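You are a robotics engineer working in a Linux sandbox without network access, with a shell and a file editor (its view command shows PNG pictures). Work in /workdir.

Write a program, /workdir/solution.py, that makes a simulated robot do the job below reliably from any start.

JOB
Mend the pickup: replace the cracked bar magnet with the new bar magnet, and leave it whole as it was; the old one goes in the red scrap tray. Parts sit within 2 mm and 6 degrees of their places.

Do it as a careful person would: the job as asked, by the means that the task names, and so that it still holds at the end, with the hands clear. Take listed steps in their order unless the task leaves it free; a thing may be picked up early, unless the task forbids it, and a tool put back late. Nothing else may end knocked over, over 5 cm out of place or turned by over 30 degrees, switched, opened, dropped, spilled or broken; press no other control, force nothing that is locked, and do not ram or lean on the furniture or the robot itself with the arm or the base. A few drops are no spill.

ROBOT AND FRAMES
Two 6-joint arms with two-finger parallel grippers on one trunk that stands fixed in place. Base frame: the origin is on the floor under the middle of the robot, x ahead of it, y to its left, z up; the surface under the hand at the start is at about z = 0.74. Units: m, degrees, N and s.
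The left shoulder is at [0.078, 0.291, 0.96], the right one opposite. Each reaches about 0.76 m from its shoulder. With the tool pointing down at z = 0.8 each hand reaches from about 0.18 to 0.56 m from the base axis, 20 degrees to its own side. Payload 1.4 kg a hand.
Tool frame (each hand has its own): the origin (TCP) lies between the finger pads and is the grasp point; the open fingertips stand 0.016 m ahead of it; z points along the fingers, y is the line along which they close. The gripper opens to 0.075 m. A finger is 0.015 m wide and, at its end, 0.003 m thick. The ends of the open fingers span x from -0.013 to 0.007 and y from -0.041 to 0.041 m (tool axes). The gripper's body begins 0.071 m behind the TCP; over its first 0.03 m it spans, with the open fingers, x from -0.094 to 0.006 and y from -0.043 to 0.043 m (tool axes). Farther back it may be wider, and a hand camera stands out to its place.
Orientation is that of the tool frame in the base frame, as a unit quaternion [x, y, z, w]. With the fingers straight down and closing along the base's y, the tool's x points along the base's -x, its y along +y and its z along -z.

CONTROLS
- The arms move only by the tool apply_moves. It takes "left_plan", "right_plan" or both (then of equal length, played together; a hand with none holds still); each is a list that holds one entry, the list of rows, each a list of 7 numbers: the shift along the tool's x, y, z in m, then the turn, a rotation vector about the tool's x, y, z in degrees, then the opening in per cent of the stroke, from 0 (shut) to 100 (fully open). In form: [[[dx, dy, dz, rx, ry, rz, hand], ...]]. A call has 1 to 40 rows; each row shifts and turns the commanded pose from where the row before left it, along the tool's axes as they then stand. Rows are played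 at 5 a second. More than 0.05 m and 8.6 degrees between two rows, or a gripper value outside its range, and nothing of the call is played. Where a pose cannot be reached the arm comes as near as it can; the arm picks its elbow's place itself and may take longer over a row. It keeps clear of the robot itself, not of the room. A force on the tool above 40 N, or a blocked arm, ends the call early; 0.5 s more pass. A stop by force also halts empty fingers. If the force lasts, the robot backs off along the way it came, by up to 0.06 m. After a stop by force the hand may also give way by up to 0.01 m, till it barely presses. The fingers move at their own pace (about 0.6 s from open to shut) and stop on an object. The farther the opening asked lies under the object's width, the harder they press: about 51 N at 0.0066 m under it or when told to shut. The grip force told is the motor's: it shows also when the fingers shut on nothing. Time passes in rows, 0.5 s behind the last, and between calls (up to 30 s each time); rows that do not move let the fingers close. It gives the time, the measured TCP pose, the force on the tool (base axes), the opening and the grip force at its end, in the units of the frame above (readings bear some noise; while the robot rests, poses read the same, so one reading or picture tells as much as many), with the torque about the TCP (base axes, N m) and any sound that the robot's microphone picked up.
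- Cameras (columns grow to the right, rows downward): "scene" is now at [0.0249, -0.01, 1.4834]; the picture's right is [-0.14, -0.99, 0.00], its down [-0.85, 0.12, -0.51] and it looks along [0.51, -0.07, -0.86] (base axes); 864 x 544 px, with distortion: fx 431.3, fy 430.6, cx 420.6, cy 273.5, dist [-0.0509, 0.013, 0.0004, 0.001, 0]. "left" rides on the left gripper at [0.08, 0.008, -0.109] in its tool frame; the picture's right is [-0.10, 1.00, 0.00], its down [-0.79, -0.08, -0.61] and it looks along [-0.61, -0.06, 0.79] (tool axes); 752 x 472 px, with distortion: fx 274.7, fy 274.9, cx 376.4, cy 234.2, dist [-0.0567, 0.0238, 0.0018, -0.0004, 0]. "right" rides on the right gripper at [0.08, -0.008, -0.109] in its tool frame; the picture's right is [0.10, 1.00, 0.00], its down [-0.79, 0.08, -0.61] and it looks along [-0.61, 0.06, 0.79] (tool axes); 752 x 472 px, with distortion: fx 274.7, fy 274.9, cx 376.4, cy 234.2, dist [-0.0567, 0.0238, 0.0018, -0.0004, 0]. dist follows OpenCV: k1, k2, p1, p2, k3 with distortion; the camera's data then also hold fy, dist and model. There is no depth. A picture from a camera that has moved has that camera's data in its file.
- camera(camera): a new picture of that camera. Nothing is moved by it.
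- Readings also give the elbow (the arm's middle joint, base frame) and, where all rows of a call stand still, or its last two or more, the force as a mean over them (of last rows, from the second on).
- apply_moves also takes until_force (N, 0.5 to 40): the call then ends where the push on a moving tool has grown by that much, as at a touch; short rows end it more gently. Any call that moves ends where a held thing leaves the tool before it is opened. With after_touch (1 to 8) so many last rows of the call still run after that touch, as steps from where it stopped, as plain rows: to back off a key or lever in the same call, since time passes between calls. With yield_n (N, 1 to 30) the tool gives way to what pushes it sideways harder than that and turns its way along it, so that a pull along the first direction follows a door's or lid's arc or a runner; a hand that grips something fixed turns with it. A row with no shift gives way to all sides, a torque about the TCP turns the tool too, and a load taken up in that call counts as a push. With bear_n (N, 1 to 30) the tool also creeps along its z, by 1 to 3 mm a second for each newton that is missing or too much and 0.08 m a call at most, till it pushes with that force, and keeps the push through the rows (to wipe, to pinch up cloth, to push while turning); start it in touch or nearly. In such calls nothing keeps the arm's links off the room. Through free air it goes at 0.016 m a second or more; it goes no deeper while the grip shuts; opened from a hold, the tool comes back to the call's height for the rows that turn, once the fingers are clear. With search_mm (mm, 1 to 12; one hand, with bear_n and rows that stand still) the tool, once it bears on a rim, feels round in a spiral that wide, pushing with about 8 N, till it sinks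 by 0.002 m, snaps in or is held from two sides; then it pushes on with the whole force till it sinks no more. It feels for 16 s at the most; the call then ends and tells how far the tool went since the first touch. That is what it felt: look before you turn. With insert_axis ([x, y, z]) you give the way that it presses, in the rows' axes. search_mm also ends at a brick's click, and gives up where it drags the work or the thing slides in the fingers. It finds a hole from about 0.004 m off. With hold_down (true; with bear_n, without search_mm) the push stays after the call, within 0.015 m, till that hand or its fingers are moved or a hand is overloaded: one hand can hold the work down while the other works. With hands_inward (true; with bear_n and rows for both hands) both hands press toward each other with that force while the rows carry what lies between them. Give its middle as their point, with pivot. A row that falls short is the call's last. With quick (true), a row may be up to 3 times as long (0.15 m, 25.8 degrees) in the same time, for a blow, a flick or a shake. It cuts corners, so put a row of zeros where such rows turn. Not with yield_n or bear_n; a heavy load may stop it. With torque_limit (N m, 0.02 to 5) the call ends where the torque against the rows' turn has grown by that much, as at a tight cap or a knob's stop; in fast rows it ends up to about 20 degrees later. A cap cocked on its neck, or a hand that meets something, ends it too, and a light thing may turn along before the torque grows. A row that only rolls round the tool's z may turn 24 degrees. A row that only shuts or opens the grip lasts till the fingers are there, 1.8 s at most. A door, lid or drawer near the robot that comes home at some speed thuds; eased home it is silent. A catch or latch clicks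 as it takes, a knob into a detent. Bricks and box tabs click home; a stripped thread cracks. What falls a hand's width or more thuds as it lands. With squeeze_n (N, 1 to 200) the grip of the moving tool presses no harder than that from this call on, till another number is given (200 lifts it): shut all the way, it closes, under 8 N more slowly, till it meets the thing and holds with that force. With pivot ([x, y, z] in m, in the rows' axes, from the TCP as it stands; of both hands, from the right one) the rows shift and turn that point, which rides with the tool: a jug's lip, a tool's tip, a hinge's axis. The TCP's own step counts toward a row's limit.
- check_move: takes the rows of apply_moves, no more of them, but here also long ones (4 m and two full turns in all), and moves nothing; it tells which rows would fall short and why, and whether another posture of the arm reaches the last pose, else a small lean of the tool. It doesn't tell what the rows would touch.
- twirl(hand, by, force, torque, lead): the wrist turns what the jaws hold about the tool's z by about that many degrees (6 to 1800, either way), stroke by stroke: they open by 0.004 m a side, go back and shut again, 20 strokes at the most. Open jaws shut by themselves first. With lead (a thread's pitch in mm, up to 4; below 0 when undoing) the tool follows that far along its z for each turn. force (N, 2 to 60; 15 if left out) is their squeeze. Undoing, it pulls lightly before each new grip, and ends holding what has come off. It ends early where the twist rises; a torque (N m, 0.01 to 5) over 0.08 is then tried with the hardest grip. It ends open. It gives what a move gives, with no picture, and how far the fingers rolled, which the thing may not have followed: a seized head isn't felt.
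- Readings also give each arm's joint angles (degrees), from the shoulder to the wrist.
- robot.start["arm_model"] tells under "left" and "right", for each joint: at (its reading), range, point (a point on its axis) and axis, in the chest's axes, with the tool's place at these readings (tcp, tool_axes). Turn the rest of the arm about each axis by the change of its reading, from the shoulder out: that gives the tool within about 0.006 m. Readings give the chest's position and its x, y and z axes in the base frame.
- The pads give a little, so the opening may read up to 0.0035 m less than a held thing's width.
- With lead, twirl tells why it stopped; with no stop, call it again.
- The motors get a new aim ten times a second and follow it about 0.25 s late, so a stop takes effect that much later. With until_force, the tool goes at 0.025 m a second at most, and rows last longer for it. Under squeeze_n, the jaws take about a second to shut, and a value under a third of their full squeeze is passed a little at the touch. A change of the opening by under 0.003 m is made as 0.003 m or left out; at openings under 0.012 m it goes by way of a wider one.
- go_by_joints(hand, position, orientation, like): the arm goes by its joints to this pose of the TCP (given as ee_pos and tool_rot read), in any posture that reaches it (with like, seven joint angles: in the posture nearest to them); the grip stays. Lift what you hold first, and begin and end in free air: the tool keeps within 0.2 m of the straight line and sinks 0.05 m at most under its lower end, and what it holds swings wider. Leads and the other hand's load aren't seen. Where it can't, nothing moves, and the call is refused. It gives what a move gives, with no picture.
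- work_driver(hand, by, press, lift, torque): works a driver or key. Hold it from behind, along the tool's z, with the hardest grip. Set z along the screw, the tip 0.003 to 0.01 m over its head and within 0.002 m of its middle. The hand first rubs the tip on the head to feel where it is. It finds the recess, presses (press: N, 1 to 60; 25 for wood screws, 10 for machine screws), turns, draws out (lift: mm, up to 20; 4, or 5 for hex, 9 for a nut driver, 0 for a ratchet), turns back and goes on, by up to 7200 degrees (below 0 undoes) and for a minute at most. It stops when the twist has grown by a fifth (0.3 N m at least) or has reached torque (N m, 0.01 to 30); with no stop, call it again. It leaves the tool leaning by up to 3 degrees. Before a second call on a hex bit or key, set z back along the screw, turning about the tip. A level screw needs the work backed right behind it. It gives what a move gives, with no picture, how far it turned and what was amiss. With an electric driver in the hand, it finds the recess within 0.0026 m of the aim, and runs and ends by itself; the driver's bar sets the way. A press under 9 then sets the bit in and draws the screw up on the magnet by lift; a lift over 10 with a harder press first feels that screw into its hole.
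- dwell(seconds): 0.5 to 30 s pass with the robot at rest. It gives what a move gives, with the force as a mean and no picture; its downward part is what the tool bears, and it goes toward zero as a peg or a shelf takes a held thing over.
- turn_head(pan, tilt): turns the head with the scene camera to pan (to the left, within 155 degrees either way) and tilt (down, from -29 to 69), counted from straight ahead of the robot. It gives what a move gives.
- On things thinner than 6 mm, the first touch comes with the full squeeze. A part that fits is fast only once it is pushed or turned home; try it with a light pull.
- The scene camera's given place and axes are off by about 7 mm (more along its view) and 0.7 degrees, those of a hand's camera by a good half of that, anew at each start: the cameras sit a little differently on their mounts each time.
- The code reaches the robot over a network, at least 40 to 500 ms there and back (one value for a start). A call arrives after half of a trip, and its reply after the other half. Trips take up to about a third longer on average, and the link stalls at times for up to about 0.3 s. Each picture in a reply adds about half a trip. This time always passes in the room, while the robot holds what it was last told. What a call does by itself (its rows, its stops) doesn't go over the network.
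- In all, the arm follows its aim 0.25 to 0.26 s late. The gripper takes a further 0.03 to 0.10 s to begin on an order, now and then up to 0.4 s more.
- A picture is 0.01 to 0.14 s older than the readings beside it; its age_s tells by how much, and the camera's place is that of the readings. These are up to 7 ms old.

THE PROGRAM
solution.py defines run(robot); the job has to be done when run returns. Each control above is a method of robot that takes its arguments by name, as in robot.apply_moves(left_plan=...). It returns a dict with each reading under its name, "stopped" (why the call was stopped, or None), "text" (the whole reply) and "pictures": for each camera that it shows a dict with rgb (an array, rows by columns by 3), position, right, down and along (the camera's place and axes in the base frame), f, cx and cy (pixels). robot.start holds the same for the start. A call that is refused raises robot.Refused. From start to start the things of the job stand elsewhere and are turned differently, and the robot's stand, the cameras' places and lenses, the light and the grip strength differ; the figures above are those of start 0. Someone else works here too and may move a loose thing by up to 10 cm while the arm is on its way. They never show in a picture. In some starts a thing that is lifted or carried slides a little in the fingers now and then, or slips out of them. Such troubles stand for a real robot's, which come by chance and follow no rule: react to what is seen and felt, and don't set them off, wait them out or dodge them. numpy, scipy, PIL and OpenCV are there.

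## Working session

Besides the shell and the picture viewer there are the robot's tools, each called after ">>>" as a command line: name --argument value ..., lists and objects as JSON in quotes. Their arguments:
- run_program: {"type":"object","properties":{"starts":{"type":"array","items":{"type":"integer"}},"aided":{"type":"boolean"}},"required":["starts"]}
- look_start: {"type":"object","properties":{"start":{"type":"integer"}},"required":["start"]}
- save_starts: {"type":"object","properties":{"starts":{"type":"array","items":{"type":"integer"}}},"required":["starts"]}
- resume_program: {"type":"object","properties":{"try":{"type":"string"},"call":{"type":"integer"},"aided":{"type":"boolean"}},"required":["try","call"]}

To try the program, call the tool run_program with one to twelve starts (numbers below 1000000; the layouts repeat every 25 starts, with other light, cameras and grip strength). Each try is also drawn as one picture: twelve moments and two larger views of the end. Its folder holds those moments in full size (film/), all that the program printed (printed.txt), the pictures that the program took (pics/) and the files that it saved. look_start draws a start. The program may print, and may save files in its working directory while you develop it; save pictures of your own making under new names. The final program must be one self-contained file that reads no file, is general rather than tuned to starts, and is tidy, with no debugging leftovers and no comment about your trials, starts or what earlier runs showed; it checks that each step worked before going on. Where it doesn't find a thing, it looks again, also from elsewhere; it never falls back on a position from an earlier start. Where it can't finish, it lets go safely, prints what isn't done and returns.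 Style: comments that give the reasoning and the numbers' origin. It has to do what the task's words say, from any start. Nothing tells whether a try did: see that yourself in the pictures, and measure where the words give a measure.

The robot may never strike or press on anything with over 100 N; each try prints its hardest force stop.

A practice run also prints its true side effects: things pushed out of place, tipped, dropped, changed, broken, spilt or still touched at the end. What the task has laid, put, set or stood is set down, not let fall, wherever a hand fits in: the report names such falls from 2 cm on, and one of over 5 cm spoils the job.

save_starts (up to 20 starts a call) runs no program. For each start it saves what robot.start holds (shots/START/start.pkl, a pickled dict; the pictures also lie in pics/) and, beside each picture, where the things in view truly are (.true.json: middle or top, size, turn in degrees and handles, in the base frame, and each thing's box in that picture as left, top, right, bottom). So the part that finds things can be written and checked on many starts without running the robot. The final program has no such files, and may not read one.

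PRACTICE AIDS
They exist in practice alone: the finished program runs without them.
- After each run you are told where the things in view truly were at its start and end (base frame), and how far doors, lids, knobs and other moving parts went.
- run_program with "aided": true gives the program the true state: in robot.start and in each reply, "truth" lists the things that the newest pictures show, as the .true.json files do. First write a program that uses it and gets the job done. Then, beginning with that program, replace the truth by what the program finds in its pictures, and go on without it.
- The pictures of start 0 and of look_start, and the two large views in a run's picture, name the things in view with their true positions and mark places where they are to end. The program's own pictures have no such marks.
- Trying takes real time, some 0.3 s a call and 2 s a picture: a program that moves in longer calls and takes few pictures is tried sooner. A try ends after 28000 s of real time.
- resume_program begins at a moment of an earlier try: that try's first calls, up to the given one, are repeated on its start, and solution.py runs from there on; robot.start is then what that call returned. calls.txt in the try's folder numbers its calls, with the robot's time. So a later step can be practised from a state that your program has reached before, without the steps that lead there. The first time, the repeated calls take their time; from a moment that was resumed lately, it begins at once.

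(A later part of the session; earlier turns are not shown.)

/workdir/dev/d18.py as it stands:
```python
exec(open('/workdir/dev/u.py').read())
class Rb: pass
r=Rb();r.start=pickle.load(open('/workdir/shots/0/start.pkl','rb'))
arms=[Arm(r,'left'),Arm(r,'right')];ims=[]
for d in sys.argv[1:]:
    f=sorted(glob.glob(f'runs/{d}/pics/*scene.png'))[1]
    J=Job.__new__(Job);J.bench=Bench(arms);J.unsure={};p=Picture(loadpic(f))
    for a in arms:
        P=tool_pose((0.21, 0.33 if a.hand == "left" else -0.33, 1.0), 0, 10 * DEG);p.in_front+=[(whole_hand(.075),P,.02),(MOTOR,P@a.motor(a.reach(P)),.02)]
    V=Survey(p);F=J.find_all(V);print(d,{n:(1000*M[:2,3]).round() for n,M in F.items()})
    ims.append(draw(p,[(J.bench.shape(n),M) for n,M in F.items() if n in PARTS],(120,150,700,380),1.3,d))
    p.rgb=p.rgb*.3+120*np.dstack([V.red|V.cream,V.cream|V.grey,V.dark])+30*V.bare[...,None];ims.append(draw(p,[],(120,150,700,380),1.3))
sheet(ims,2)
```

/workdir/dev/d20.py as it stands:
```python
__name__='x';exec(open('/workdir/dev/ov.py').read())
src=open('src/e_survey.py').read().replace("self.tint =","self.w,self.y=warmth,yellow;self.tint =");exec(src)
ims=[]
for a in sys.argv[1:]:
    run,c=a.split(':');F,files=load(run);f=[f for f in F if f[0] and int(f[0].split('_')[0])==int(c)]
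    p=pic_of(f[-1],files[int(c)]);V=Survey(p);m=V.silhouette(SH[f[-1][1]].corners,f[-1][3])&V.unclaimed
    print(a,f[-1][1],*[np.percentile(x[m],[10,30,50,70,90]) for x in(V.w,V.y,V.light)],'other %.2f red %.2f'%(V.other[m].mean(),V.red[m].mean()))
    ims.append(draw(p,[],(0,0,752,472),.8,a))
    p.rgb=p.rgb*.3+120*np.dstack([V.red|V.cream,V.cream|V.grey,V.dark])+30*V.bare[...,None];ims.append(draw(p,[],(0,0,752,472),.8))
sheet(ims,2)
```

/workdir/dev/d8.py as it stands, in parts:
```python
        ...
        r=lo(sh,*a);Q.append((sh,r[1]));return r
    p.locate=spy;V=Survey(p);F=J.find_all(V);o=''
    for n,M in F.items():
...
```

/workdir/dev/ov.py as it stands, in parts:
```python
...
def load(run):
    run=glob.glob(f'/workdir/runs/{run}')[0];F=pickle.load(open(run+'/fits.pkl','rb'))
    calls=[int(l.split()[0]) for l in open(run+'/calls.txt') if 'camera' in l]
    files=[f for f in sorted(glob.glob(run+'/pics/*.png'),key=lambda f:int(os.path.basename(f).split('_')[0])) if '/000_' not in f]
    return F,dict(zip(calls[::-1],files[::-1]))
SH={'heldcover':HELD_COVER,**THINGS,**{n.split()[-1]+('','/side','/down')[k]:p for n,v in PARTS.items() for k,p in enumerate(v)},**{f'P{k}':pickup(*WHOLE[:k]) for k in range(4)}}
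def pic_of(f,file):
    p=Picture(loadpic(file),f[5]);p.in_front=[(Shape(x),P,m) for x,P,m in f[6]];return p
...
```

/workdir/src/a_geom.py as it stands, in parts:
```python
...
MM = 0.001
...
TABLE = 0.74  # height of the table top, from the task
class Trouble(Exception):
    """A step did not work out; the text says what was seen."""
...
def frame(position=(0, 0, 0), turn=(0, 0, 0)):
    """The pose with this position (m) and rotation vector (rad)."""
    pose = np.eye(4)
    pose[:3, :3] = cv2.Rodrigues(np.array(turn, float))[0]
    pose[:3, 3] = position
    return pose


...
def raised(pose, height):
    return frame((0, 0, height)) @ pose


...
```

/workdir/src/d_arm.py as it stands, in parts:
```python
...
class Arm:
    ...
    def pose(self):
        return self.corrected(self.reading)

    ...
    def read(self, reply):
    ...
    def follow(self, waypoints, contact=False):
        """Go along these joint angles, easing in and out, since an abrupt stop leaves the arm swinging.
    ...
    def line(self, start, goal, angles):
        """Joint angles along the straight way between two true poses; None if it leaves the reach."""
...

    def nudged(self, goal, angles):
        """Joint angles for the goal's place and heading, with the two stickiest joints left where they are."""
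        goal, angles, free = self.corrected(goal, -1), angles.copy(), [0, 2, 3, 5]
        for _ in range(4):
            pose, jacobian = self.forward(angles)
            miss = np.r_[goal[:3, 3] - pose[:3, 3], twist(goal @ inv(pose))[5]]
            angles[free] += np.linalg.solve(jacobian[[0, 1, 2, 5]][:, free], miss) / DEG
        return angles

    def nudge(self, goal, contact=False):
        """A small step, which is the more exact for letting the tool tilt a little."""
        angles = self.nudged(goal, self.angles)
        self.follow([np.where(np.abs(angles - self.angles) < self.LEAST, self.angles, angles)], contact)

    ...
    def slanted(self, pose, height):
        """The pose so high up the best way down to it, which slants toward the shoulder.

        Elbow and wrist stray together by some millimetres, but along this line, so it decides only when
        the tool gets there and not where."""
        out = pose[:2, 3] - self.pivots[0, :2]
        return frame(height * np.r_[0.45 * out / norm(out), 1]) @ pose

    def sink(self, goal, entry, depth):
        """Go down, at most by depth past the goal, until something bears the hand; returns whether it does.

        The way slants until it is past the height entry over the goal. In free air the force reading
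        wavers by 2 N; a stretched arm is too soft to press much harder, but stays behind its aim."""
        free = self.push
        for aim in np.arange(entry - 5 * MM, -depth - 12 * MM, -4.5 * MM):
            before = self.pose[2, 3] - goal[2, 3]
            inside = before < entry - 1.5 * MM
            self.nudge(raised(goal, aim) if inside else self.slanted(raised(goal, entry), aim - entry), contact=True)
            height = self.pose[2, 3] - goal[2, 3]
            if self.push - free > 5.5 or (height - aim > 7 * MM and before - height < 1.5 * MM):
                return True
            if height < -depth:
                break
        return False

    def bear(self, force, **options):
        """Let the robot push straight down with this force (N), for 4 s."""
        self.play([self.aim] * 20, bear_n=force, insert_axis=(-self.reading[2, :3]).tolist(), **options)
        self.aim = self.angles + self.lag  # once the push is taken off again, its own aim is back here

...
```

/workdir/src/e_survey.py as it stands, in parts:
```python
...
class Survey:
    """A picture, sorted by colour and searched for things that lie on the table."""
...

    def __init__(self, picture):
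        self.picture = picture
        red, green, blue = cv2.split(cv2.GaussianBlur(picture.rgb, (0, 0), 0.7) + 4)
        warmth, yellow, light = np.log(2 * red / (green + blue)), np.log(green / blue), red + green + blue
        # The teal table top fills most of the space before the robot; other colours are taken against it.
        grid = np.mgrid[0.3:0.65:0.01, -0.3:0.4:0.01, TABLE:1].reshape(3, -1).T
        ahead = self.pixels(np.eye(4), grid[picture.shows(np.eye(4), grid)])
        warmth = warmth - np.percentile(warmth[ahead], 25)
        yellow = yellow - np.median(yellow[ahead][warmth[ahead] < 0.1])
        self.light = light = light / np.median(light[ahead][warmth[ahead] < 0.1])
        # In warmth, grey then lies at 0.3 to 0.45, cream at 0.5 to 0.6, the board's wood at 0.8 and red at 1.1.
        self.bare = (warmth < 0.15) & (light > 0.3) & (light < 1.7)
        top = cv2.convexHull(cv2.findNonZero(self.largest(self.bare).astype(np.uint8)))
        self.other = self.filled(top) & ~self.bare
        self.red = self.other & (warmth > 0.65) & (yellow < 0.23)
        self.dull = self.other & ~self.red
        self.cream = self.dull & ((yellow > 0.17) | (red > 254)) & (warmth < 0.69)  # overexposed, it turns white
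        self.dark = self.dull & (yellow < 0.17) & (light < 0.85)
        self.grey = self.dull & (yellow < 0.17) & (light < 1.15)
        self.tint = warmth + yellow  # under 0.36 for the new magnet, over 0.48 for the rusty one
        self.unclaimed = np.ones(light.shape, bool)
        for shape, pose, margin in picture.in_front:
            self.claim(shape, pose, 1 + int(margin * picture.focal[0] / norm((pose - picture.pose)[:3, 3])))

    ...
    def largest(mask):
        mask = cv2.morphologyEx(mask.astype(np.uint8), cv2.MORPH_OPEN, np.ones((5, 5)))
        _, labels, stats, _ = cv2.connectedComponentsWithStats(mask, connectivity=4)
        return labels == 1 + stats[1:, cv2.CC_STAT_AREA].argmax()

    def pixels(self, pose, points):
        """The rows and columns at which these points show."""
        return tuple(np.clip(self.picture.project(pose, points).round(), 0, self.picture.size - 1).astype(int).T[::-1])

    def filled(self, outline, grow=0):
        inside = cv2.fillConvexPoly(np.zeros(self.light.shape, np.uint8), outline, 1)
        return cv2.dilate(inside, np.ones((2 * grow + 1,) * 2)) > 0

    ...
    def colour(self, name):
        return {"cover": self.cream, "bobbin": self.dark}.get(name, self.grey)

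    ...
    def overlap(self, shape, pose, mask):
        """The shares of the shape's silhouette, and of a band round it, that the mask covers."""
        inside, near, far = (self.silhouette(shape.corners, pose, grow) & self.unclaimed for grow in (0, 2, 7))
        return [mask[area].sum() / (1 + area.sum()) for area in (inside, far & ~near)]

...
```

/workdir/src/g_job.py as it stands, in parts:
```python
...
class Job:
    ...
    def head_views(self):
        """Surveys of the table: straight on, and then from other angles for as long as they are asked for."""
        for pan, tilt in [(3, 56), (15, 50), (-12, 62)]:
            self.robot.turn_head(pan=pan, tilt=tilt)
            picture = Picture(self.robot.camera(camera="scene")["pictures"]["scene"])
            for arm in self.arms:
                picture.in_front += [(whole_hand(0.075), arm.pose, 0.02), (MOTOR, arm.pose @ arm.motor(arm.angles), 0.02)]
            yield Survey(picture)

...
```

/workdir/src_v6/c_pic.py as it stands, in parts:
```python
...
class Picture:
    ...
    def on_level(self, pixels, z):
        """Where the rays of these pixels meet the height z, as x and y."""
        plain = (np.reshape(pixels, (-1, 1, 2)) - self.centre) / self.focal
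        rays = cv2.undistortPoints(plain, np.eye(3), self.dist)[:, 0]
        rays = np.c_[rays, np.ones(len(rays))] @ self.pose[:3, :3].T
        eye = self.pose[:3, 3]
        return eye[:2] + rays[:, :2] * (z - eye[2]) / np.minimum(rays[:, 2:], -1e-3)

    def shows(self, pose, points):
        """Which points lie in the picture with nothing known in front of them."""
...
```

```bash
cd /workdir; python3 - <<'EOF'
p='src/e_survey.py';s=open(p).read()
s=s.replace("    def __init__(self, picture):\n        self.picture = picture\n","    def __init__(self, picture, whole_table=False):\n        self.picture = picture\n")
s=s.replace("""        top = cv2.convexHull(cv2.findNonZero(self.largest(self.bare).astype(np.uint8)))
        self.other = self.filled(top) & ~self.bare
""","""        self.other = ~self.bare
        if whole_table:  # then the room round it is left out
            self.other &= self.filled(cv2.convexHull(cv2.findNonZero(self.largest(self.bare).astype(np.uint8))))
""")
open(p,'w').write(s)
p='src/g_job.py';s=open(p).read()
s=s.replace("yield Survey(picture)","yield Survey(picture, whole_table=True)")
open(p,'w').write(s)
p='src/d_arm.py';s=open(p).read()
a=s.index("        The way slants until it is past");b=s.index("    def bear(")
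s=s[:a]+'''        The way slants until it is past the height entry over the goal."""
        free = self.push
        for aim in np.arange(entry - 5 * MM, -depth - 12 * MM, -4.5 * MM):
            before = self.pose[2, 3] - goal[2, 3]
            inside = before < entry - 1.5 * MM
            self.nudge(raised(goal, aim) if inside else self.slanted(raised(goal, entry), aim - entry), contact=True)
            height, pressed = self.pose[2, 3] - goal[2, 3], self.push - free
            # In free air the force wavers by 2 N and the hand stays up to 4 mm behind its aim. A leaning wrist
            # folds rather than press much harder, so the two are added up.
            if pressed > 5.5 or (before - height < 2 * MM and pressed + (height - aim) / MM > 7):
                return True
            if height < -depth:
                break
        return False

'''+s[b:]
s=s.replace('''    def nudged(self''','''    def retreat(self, shift):
        """Move by this shift; where the arm is too stretched for that, toward the shoulder as well."""
        inward = (self.pivots[0] - self.pose[:3, 3]) * (1, 1, 0)
        for share in 0, 0.25, 0.5, 1, 2:
            goal = frame(shift + share * norm(shift) * inward / norm(inward)) @ self.pose
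            if way := self.line(self.pose, goal, self.angles):
                return self.follow(way)
        raise Trouble(f"the {self.hand} arm cannot draw back")

    def nudged(self''')
open(p,'w').write(s)
EOF
sed -i 's/Survey(p)/Survey(p,True)/' dev/d8.py dev/d18.py
cat > dev/d21.py <<'EOF'
__name__='x';exec(open('/workdir/dev/ov.py').read())
R={};J=Job.__new__(Job)
for d in sorted(glob.glob('runs/050_*')):
    run=d.split('/')[1];F,files=load(run);seen=set();L=open(d+'/log.txt').read()
    ins={int(l.split()[0]) for l in L.split('\n') if 'in seat' in l}
    for f in F:
        if not f[0] or 'scene' in f[0] or f[1] not in('magnet','bobbin','cover') or f[0] in seen:continue
        c=int(f[0].split('_')[0]);p=None
        if (c in ins) or re.search(r'^ *%d +\d+ +see %s '%(c,f[1]),L,re.M) if (re:=__import__('re')) else 0:
            if c not in ins and (f[4]<.48 or c%2):continue
            seen.add(f[0]);p=pic_of(f,files[c]);t0=time.time();V=Survey(p);o=V.overlap(SH[f[1]],f[3],V.colour(f[1]))[0]
            R.setdefault((f[1],c in ins),[]).append((round(o*(f[4] if c in ins else 1),2),run[9:],c))
print(time.time()-t0)
for k,v in R.items():print(k,len(v),[(float(a),b,c) for a,b,c in sorted(v)[:8]],np.median([x[0] for x in v]))
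EOF
python3 dev/d21.py
```

```text
0.007815837860107422
('magnet', False) 40 [(0.38, '61', 130), (0.57, '61', 112), (0.65, '68', 126), (0.68, '67', 128), (0.71, '68', 270), (0.75, '68', 110), (0.76, '57', 102), (0.77, '69', 106)] 0.905
('magnet', True) 14 [(0.38, '66', 160), (0.47, '57', 135), (0.51, '64', 164), (0.54, '62', 169), (0.56, '65', 162), (0.57, '43', 192), (0.58, '61', 166), (0.58, '68', 187)] 0.58
('bobbin', True) 21 [(0.44, '65', 209), (0.45, '65', 229), (0.45, '65', 252), (0.46, '65', 219), (0.46, '65', 239), (0.46, '65', 262), (0.47, '65', 242), (0.5, '65', 265)] 0.58
('cover', False) 16 [(0.86, '62', 226), (0.88, '62', 228), (0.93, '43', 232), (0.96, '57', 38), (0.96, '57', 188), (0.96, '66', 202), (0.97, '55', 36), (0.97, '55', 202)] 0.97
('cover', True) 11 [(0.74, '66', 249), (0.8, '62', 263), (0.82, '65', 372), (0.84, '43', 274), (0.84, '57', 229), (0.85, '55', 242), (0.86, '68', 260), (0.88, '64', 256)] 0.85
('bobbin', False) 17 [(0.03, '62', 72), (0.05, '67', 66), (0.13, '65', 64), (0.28, '64', 68), (0.38, '65', 178), (0.49, '69', 156), (0.5, '55', 166), (0.54, '66', 176)] 0.55
```

```bash
cd /workdir; python3 dev/d20.py 050_start62:72 050_start65:64 050_start61:130 050_start66:160
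```

```text
050_start62:72 bobbin [ -0.03   0.05   0.07   0.09   0.13] [ -0.05  -0.04  -0.02  -0.01   0.03] [  0.79   0.94   1.08   1.32   1.82] other 0.20 red 0.00
050_start65:64 bobbin [ -0.01   0.10   0.11   0.13   0.19] [ -0.01   0.01   0.03   0.05   0.10] [  0.37   0.41   0.45   0.50   0.72] other 0.19 red 0.00
050_start61:130 magnet [  0.48   0.51   0.55   0.66   0.99] [  0.13   0.16   0.17   0.19   0.24] [  0.21   0.36   0.41   0.43   0.47] other 1.00 red 0.19
050_start66:160 magnet [  0.34   0.36   0.37   0.40   0.60] [  0.01   0.04   0.06   0.10   0.31] [  0.17   0.19   0.22   0.26   0.33] other 1.00 red 0.00
```

View /workdir/pics/m1.png

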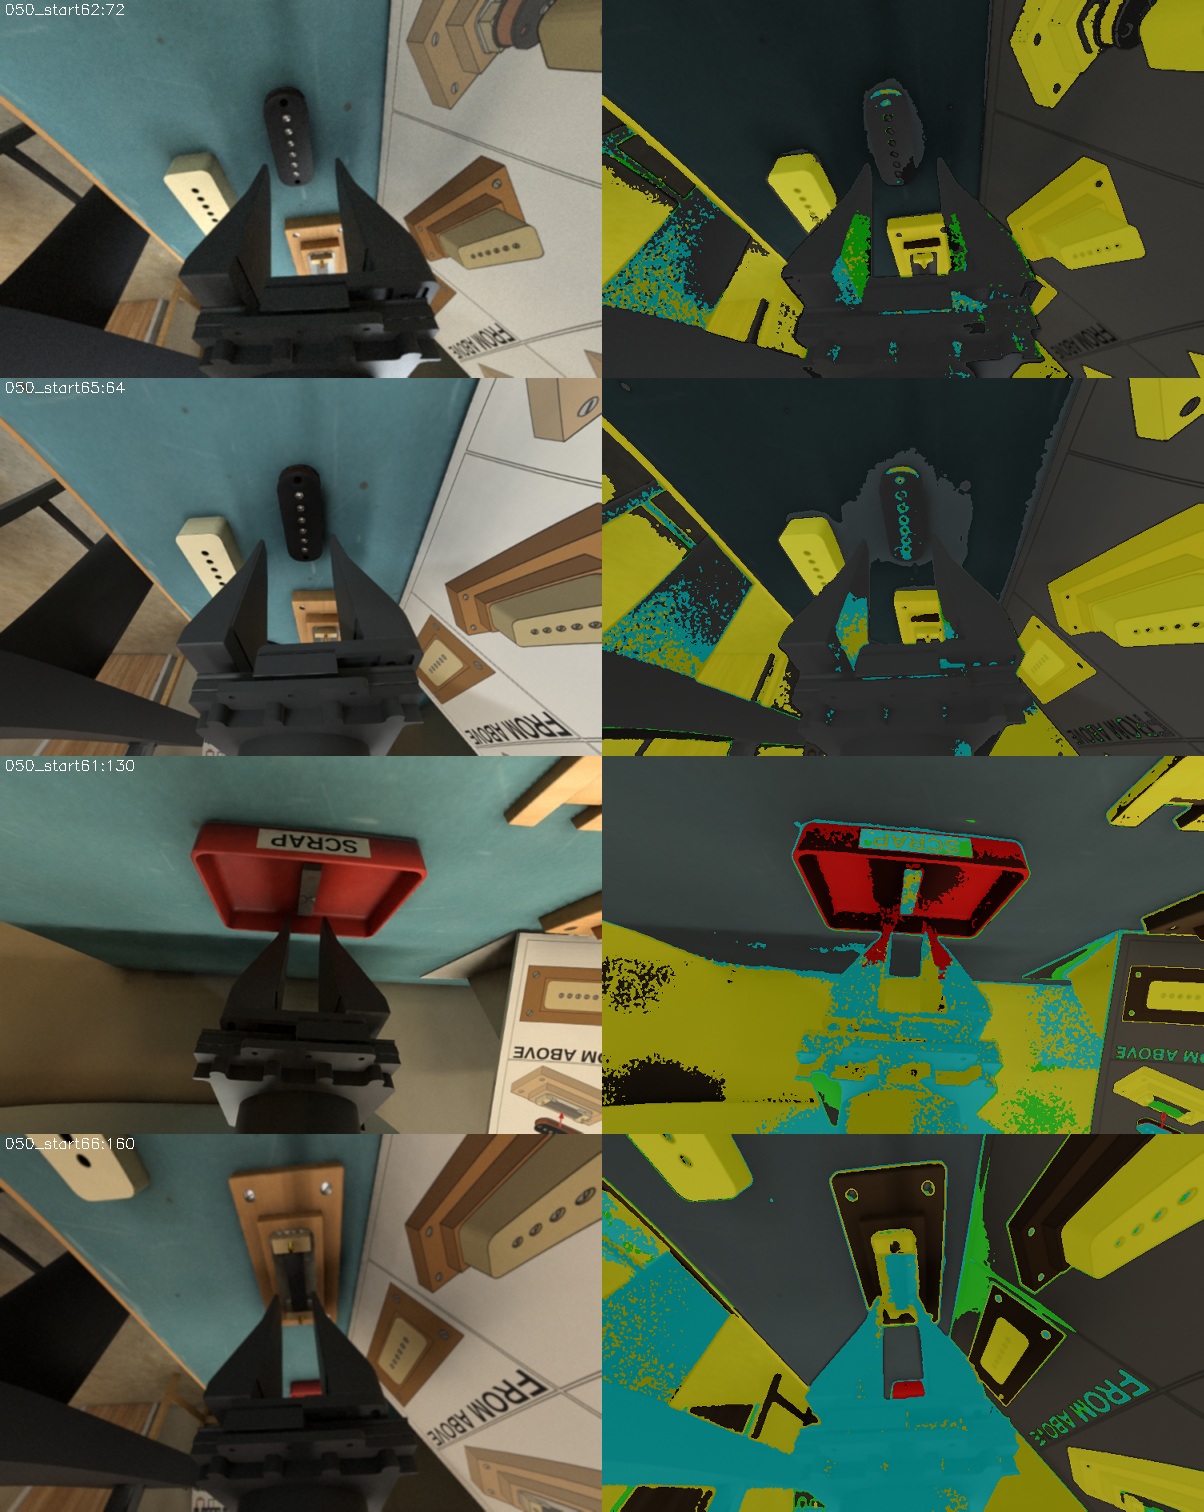

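```bash
cd /workdir; grep -n on_level src/*.py; cat dev/c3.py dev/c2.py dev/dd.py; python3 - <<'EOF'
p='src/e_survey.py';s=open(p).read()
s=s.replace("""        grid = np.mgrid[0.3:0.65:0.01, -0.3:0.4:0.01, TABLE:1].reshape(3, -1).T
        ahead = self.pixels(np.eye(4), grid[picture.shows(np.eye(4), grid)])
        warmth = warmth - np.percentile(warmth[ahead], 25)
""","""        grid = np.mgrid[:picture.size[0]:6, :picture.size[1]:6].reshape(2, -1).T
        ahead = tuple(grid[(np.abs(picture.on_level(grid, TABLE) - (0.48, 0.05)) < (0.18, 0.35)).all(1)].T[::-1])
        warmth = warmth - np.percentile(warmth[ahead], 20)
""")
s=s.replace("""        self.cream = self.dull & ((yellow > 0.17) | (red > 254)) & (warmth < 0.69)  # overexposed, it turns white
""","""        self.plain = self.other & (warmth < 0.69)  # the colours of all parts
        self.cream = self.plain & ((yellow > 0.17) | (red > 254))  # overexposed, it turns white
""")
open(p,'w').write(s)
EOF
```

```text
src/c_pic.py:33:    def on_level(self, pixels, z):
exec(open('/workdir/dev/dd.py').read())
R={}
for e in drops():
    P=getpic(e,'hand');hand='left' if 'left' in e['hand'][0] else 'right'
    P.in_front=[(fingers(.075),P.pose@inv(np.load(f'dev/mount{e["s"]}{hand}.npy')),.8*MM)]
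    J=Job.__new__(Job);J.bench=Bench([]);J.bench.place['pickup']=e['pk'];V=Survey(P);N=['cover','bobbin',CRACKED]
    R.setdefault('absent '+N[e['k']],[]).append(J.seen_in_seat(V,N[e['k']]))
    if e['k']<2:R.setdefault('present '+N[e['k']+1],[]).append(J.seen_in_seat(V,N[e['k']+1]))
for n,v in R.items():print(n,np.sort(v))
exec(open('/workdir/dev/dd.py').read().replace("PICKUP[2-k]","pickup(*[CRACKED,'bobbin'][:2-k])"))
ims=[];sel=[int(a) for a in sys.argv[1:]];D=drops()
for i,e in enumerate(D):
    if sel and i not in sel:continue
    P=getpic(e,'hand');t0=time.time()
    hand='left' if 'left' in e['hand'][0] else 'right'
    P.in_front=[(fingers(.075),P.pose@inv(np.load(f'dev/mount{e["s"]}{hand}.npy')),.8*MM)]
    B=Bench([]);B.seated=[CRACKED,'bobbin'][:2-e['k']];B.place['pickup']=e['pk'];name=['cover','bobbin',CRACKED][e['k']]
    N={'red scrap tray':'tray','magnet rest':'rest','new bar magnet':NEW,'pickup leaflet':'leaflet'}
    B.place.update({N[n]:flat(*t['centre'][:2],t['yaw']*DEG) for n,t in e['T'].items() if n in N})
    if 'leaflet' in B.place:B.place['leaflet']=B.place['leaflet']@frame((0,-.0765,0))
    d=os.path.dirname(e['hand'][0])[:-5];n=int([l for l in open(d+'/log.txt',errors='ignore') if ' DROP ' in l][e['k']].split()[0]);TT=pickle.load(open(d+'/truth.pkl','rb'))[n]
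    for n,tn in [('cover','pickup cover'),('bobbin','wound bobbin')][:e['k']]+[(NEW,'new bar magnet')]:
        if tn in TT:t=TT[tn];B.place[n]=flat(*t['centre'][:2],t['yaw']*DEG);B.way[n]=int(t['tilt']==90)
    B.place[name]=flat(*e['c'][:2],0)
    J=Job.__new__(Job);J.bench=B
    m,way,M=J.make_out(P,name)
    if M is None:print(i,'none');continue
    sh=PARTS[name][way];c=apply(M,np.array([0,0,sh.size[2]/2]));tilt=np.arccos(M[2,2])/DEG
    print(i,e['s'],'cbm'[e['k']],'%.2f'%m,'d',(1000*(c-e['c'])).round().astype(int),'yaw %.0f'%((heading(M)/DEG-e['yaw']+90)%180-90),'way %d tilt %.0f/%.0f'%(way,tilt,e['tilt']),'%.0fs'%(time.time()-t0),flush=True)
    u,v=P.project(np.eye(4),e['c'][None])[0].astype(int).clip([90,90],[660,380])
    ims.append(draw(P,[(sh,M)],(u-90,v-90,u+90,v+90),2,str(i)))
if sel:sheet(ims,4)
# the staged drops of run 048: head and hand picture, registered on the true pickup
exec(open('/workdir/dev/u.py').read())
def drops():
    if os.path.exists('/workdir/dev/drops.pkl'):return pickle.load(open('/workdir/dev/drops.pkl','rb'))
    out=[]
    for d in sorted(glob.glob('/workdir/runs/048_*')):
        s=int(d.split('start')[1]);T=truth(s);pk=flat(*T['pickup cover']['centre'][:2],T['pickup cover']['yaw']*DEG)
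        fs=sorted(glob.glob(d+'/pics/*.png'));sc=[i for i,f in enumerate(fs) if 'scene' in f]
        for k,L in enumerate(l for l in open(d+'/log.txt',errors='ignore') if ' DROP ' in l):
            w=L.split('TRUE')[1].split();c=np.array([float(w[0]),float(w[1]),740+float(w[3])])*MM
            if c[2]<.7 or (s==7 and k==1):continue
            e=dict(s=s,k=k,c=c,yaw=float(w[5]),tilt=float(w[7]),pk=pk,T=T)
            for key,f in(('hand',fs[sc[2+k]-1]),('head',fs[sc[2+k]])):
                P=Picture(loadpic(f));pose,m=P.locate(PICKUP[2-k],pk,spread(14,14,12,3,3,3) if key=='hand' else spread(8,8,6,.7,.7,1),150)
                e[key]=(f,pk@inv(pose)@P.pose,m)
            out.append(e)
    pickle.dump(out,open('/workdir/dev/drops.pkl','wb'));return out
def getpic(e,key):return Picture(loadpic(e[key][0]),e[key][1])
```

```bash
cd /workdir && ls && wc -l src/*.py && cat src/a_geom.py src/b_shapes.py
```

```text
dev
lg.sh
mk.sh
pics
runs
shots
sm.sh
solution.py
src
src_v6
start0
tab.py
  145 src/a_geom.py
   65 src/b_shapes.py
  161 src/c_pic.py
  239 src/d_arm.py
  132 src/e_survey.py
  215 src/f_bench.py
  501 src/g_job.py
 1458 total
from contextlib import suppress
from functools import cache
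from itertools import islice

import cv2
import numpy as np
from numpy.linalg import inv, norm
from scipy.spatial import ConvexHull
from scipy.spatial.transform import Rotation

MM = 0.001
DEG = np.pi / 180
ENDS = (1, -1)
TABLE = 0.74  # height of the table top, from the task


class Trouble(Exception):
    """A step did not work out; the text says what was seen."""


# ---------------------------------------------------------------- poses (4 x 4 matrices)

def frame(position=(0, 0, 0), turn=(0, 0, 0)):
    """The pose with this position (m) and rotation vector (rad)."""
    pose = np.eye(4)
    pose[:3, :3] = cv2.Rodrigues(np.array(turn, float))[0]
    pose[:3, 3] = position
    return pose


def twist(pose):
    """Position and rotation vector of a pose, as six numbers."""
    return np.r_[pose[:3, 3], Rotation.from_matrix(pose[:3, :3]).as_rotvec()]


def apply(pose, points):
    return points @ pose[:3, :3].T + pose[:3, 3]


def heading(pose):
    """The direction of a thing's long (x) axis, seen from above."""
    return np.arctan2(pose[1, 0], pose[0, 0])


def flat(x, y, yaw, z=TABLE):
    """The pose of a thing that lies level."""
    return frame((x, y, z), (0, 0, yaw))


def levelled(pose, z=TABLE):
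    return flat(*pose[:2, 3], heading(pose), z)


def raised(pose, height):
    return frame((0, 0, height)) @ pose


def turned(pose, quarters):
    """The pose after so many quarter turns about its own z."""
    return pose @ frame(turn=(0, 0, quarters * np.pi / 2))


def aligned(pose, other):
    """The pose of a thing that looks the same from both ends, turned so that it heads like the other."""
    return turned(pose, 2 * (pose[:2, 0] @ other[:2, 0] < 0))


def spread(x, y, z, roll, pitch, yaw):
    """How far a pose may be off along and about its own axes, from mm and degrees."""
    return np.r_[np.multiply((x, y, z), MM), np.multiply((roll, pitch, yaw), DEG)]


# ---------------------------------------------------------------- shapes (sizes in mm)

def ring(half_x, half_y, z, radius=0, at=(0, 0)):
    """A level rectangle with rounded corners, anticlockwise."""
    arc = np.linspace(0, np.pi / 2, 1 if radius == 0 else 4 if radius < 8 else 7)
    points = np.array([(at[0] + i * (half_x - radius) + radius * np.cos(a + k * np.pi / 2),
                        at[1] + j * (half_y - radius) + radius * np.sin(a + k * np.pi / 2), z)
                       for k, (i, j) in enumerate([(1, 1), (-1, 1), (-1, -1), (1, -1)]) for a in arc])
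    return points[norm(points - np.roll(points, 1, 0), axis=1) > 1e-6] * MM


def block(half_x, half_y, bottom, top, edges, radius=0, at=(0, 0)):
    """An upright piece of a shape; edges names those of its edges that show well."""
    return ring(half_x, half_y, bottom, radius, at), ring(half_x, half_y, top, radius, at), edges


def disc(radius, z, at):
    """A circle on a face: a hole or a screw head."""
    return block(radius, radius, z, z, "top", radius, at)


def walls(half_x, half_y, height):
    """Four thin walls, which hide things and are kept clear of, but have no edges to look for."""
    return [piece for i in ENDS for piece in (block(0.8, half_y, 0, height, "", at=(half_x * i, 0)),
                                              block(half_x, 0.8, 0, height, "", at=(0, half_y * i)))]


class Shape:
    """Convex pieces, each spanned between two rings, with points every 2 mm along their edges.

    Of a piece's edges the "top" ones show from all sides; "rim" (the same), "foot" and "side" ones show
    only on its outline, where one of the two faces that meet there is turned to the eye."""

    def __init__(self, pieces, pose=np.eye(4)):
        self.pieces, self.solids, samples = [(apply(pose, a), apply(pose, b), edges) for a, b, edges in pieces], [], []
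        for low, high, edges in self.pieces:
            after_low, after_high = np.roll(low, -1, 0), np.roll(high, -1, 0)
            wall = np.cross(after_low - low, high - low)
            up = np.tile(pose[:3, 2], (len(low), 1))
            lines = {"top": zip(high, after_high, 0 * up, 0 * up), "rim": zip(high, after_high, wall, up),
                     "foot": zip(low, after_low, wall, -up), "side": zip(low, high, wall, np.roll(wall, 1, 0))}
            for a, b, face_a, face_b in (line for kind in lines if kind in edges for line in lines[kind]):
                count = max(1, int(norm(b - a) / (2 * MM)))
                samples += [(a + (b - a) * (k + 0.5) / count, (b - a) / norm(b - a), face_a, face_b)
                            for k in range(count)]
            if (high != low).any() and "hollow" not in edges:
                self.solids.append(np.unique(ConvexHull(np.r_[low, high]).equations.round(7), axis=0))
        self.points, self.along, self.face_a, self.face_b = np.reshape(samples, (-1, 4, 3)).transpose(1, 0, 2)
        self.corners = np.vstack([np.r_[low, high] for low, high, _ in self.pieces])
        self.size = self.corners.max(0)  # half its length, half its width, and its height

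    def on_side(self):
        """The shape rolled over by a quarter turn, so that its underside faces along y."""
        return Shape(self.pieces, frame((0, self.size[2] / 2, self.size[1]), (np.pi / 2, 0, 0)))

    def hides(self, eye, points, grow):
        """Which points have a piece, grown by so much, between them and the eye."""
        hidden = np.zeros(len(points), bool)
        for planes in self.solids:
            a = planes[:, :3] @ eye + planes[:, 3] - grow
            b = points @ planes[:, :3].T + planes[:, 3] - grow
            cut = a / np.where(a == b, 1e-12, a - b)
            enter = np.where((a > 0) & (b <= 0), cut, 0).max(1)
            leave = np.where((a <= 0) & (b > 0), cut, 1).min(1)
            hidden |= (enter < leave) & ~((a > 0) & (b > 0)).any(1)
        return hidden

    def distance(self, points):
        """A lower bound, up to 0.05 m, on the distance of the nearest of these points; negative inside."""
        points = points[((points > self.corners.min(0) - 0.05) & (points < self.size + 0.05)).all(1)]
        return min((points @ p[:, :3].T + p[:, 3]).max(1).min(initial=0.05) for p in self.solids)


# All sizes were measured in hand-camera pictures. A thing's frame lies in the middle of its
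# underside, with x along its length.
BOARD = [block(70, 34.8, 0, 14.8, "top foot side"), block(47, 20.8, 16, 27.4, "top foot"),
         *(disc(3.9, 15.9, (59.2 * i, 24 * j)) for i in ENDS for j in ENDS)]
BASEPLATE = [block(40.7, 14.9, 28, 29.3, "top", 5.7),
             *(block(4.9, 11.9, 29.5, 36, "top foot side", at=(33.7 * i, 0)) for i in ENDS),  # spacers
             *(block(1.9, 1.9, 36, 43, "side", 1.9, (34.6 * i, 0)) for i in ENDS),  # pins
             *(block(4.9, 1.75, 29.5, 32.8, "top", at=(23.9 * i, 8.65 * j)) for i in ENDS for j in ENDS)]
MAGNET = Shape([block(27.65, 6.15, 0.35, 5.65, "rim foot side")])  # the outline of a 56 x 12 x 6 bar with eased edges
BOBBIN = Shape([block(40.2, 14.55, 0, 11.3, "rim foot", 13.1)])  # black, so that only its outline shows
COVER = Shape([block(43.6, 18, 0, 22, "top foot side", 6.3), *(disc(3.1, 22, (9.86 * (k - 2.5), 0)) for k in range(6))])
# The thin cover narrows in a grip, so there only its holes and its ends tell where it is.
HELD_COVER = Shape([block(43.6, 18, 0, 22, "", 6.3), *COVER.pieces[1:],
                    *(block(0, 11, 0, 22, "top foot hollow", at=(43.6 * i, 0)) for i in ENDS)])
# Upside down it shows its rim, and its holes between its walls.
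OPEN_COVER = Shape([block(43.6, 18, 0, 22, "top foot side hollow", 6.3), *walls(42.4, 16.8, 22),
                    *(disc(3.1, 1, (9.86 * (k - 2.5), 0)) for k in range(6))])
TRAY_OUTLINE = Shape([(ring(63.8, 42.8, 0, 5.5), ring(65, 45, 22, 7.9), "rim foot side hollow")])
TRAY = Shape([*TRAY_OUTLINE.pieces, block(62, 42.3, 23.5, 23.5, "top", 6), *walls(62.8, 42, 22)])
REST = Shape([block(25, 16, 0, 8, "top")])
# The leaflet is an A3 sheet that leans back on a prop; its frame lies 20 mm behind its front foot.
LEAFLET = Shape([(ring(211, 96.5, 0, at=(0, 76.5)), ring(211, 1, 261, at=(0, 133)), "top foot side")])
# The window sill overhangs the table at the height of a wrist; it is given in the frame of the fixed pickup.
SILL = Shape([block(600, 92, 211, 236, "top foot side", at=(752, 200))])
# The robot keeps a hand's camera 0.17 m ahead of its middle, up to 0.85 m high; it reads that place to 15 mm.
BODY = Shape([block(185, 600, 0, 865, "")])
# The wrist's motor stands out from the last joint's axis, on the side away from the shoulder.
MOTOR = Shape([block(40, 33, -200, -133, "top foot side", at=(-70, 0))])

CRACKED, NEW = "cracked magnet", "new magnet"
THINGS = {"leaflet": LEAFLET, "tray": TRAY, "rest": REST, "sill": SILL, "body": BODY}
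# The shapes of each part as it lies upright, on its side and upside down.
UPRIGHT, ON_SIDE, UPSIDE_DOWN = range(3)
PARTS = {"cover": (COVER, COVER.on_side(), OPEN_COVER), "bobbin": (BOBBIN, BOBBIN.on_side(), BOBBIN),
         **dict.fromkeys((NEW, CRACKED), (MAGNET, MAGNET.on_side()))}
SEATS = {NEW: 29.5 * MM, CRACKED: 29.5 * MM, "bobbin": 36 * MM, "cover": 28 * MM}  # heights over the table
WHOLE = [NEW, "bobbin", "cover"]  # from the bottom up, as the leaflet shows them


@cache
def pickup(*names):
    """The pickup on its board with these parts in place."""
    return Shape(BOARD + BASEPLATE + [(low + (0, 0, SEATS[name]), high + (0, 0, SEATS[name]), edges)
                                      for name in names for low, high, edges in PARTS[name][UPRIGHT].pieces])


def fingers(opening):
    """Both fingers in the tool frame, from their sections (z, x from, x to, thickness)."""
    pieces = []
    for side in ENDS:
        root, bend, tip = (ring((x1 - x0) / 2, t / 2, z, at=((x0 + x1) / 2, side * (opening / MM + t + 0.6) / 2))
                           for z, x0, x1, t in [(-40, -44, 7.1, 18.8), (-12, -26.6, 7, 7.2), (16, -6.8, 6.4, 2.5)])
        pieces += [(root, bend, "side"), (bend, tip, "side top")]
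    return Shape(pieces)


@cache
def whole_hand(opening):
    """The fingers with their carriers, the gripper's body, the wrist and the camera, in the tool frame."""
    edges = "top foot side"
    return Shape([*fingers(opening).pieces, block(38, opening / MM / 2 + 38, -71, -52, edges, at=(-31, 0)),
                  block(50, 43, -101, -71, edges, at=(-44, 0)), block(45, 45, -280, -101, edges, 45, (-44, 0)),
                  block(18, 24, -128, -92, edges, at=(83, 0))])
```

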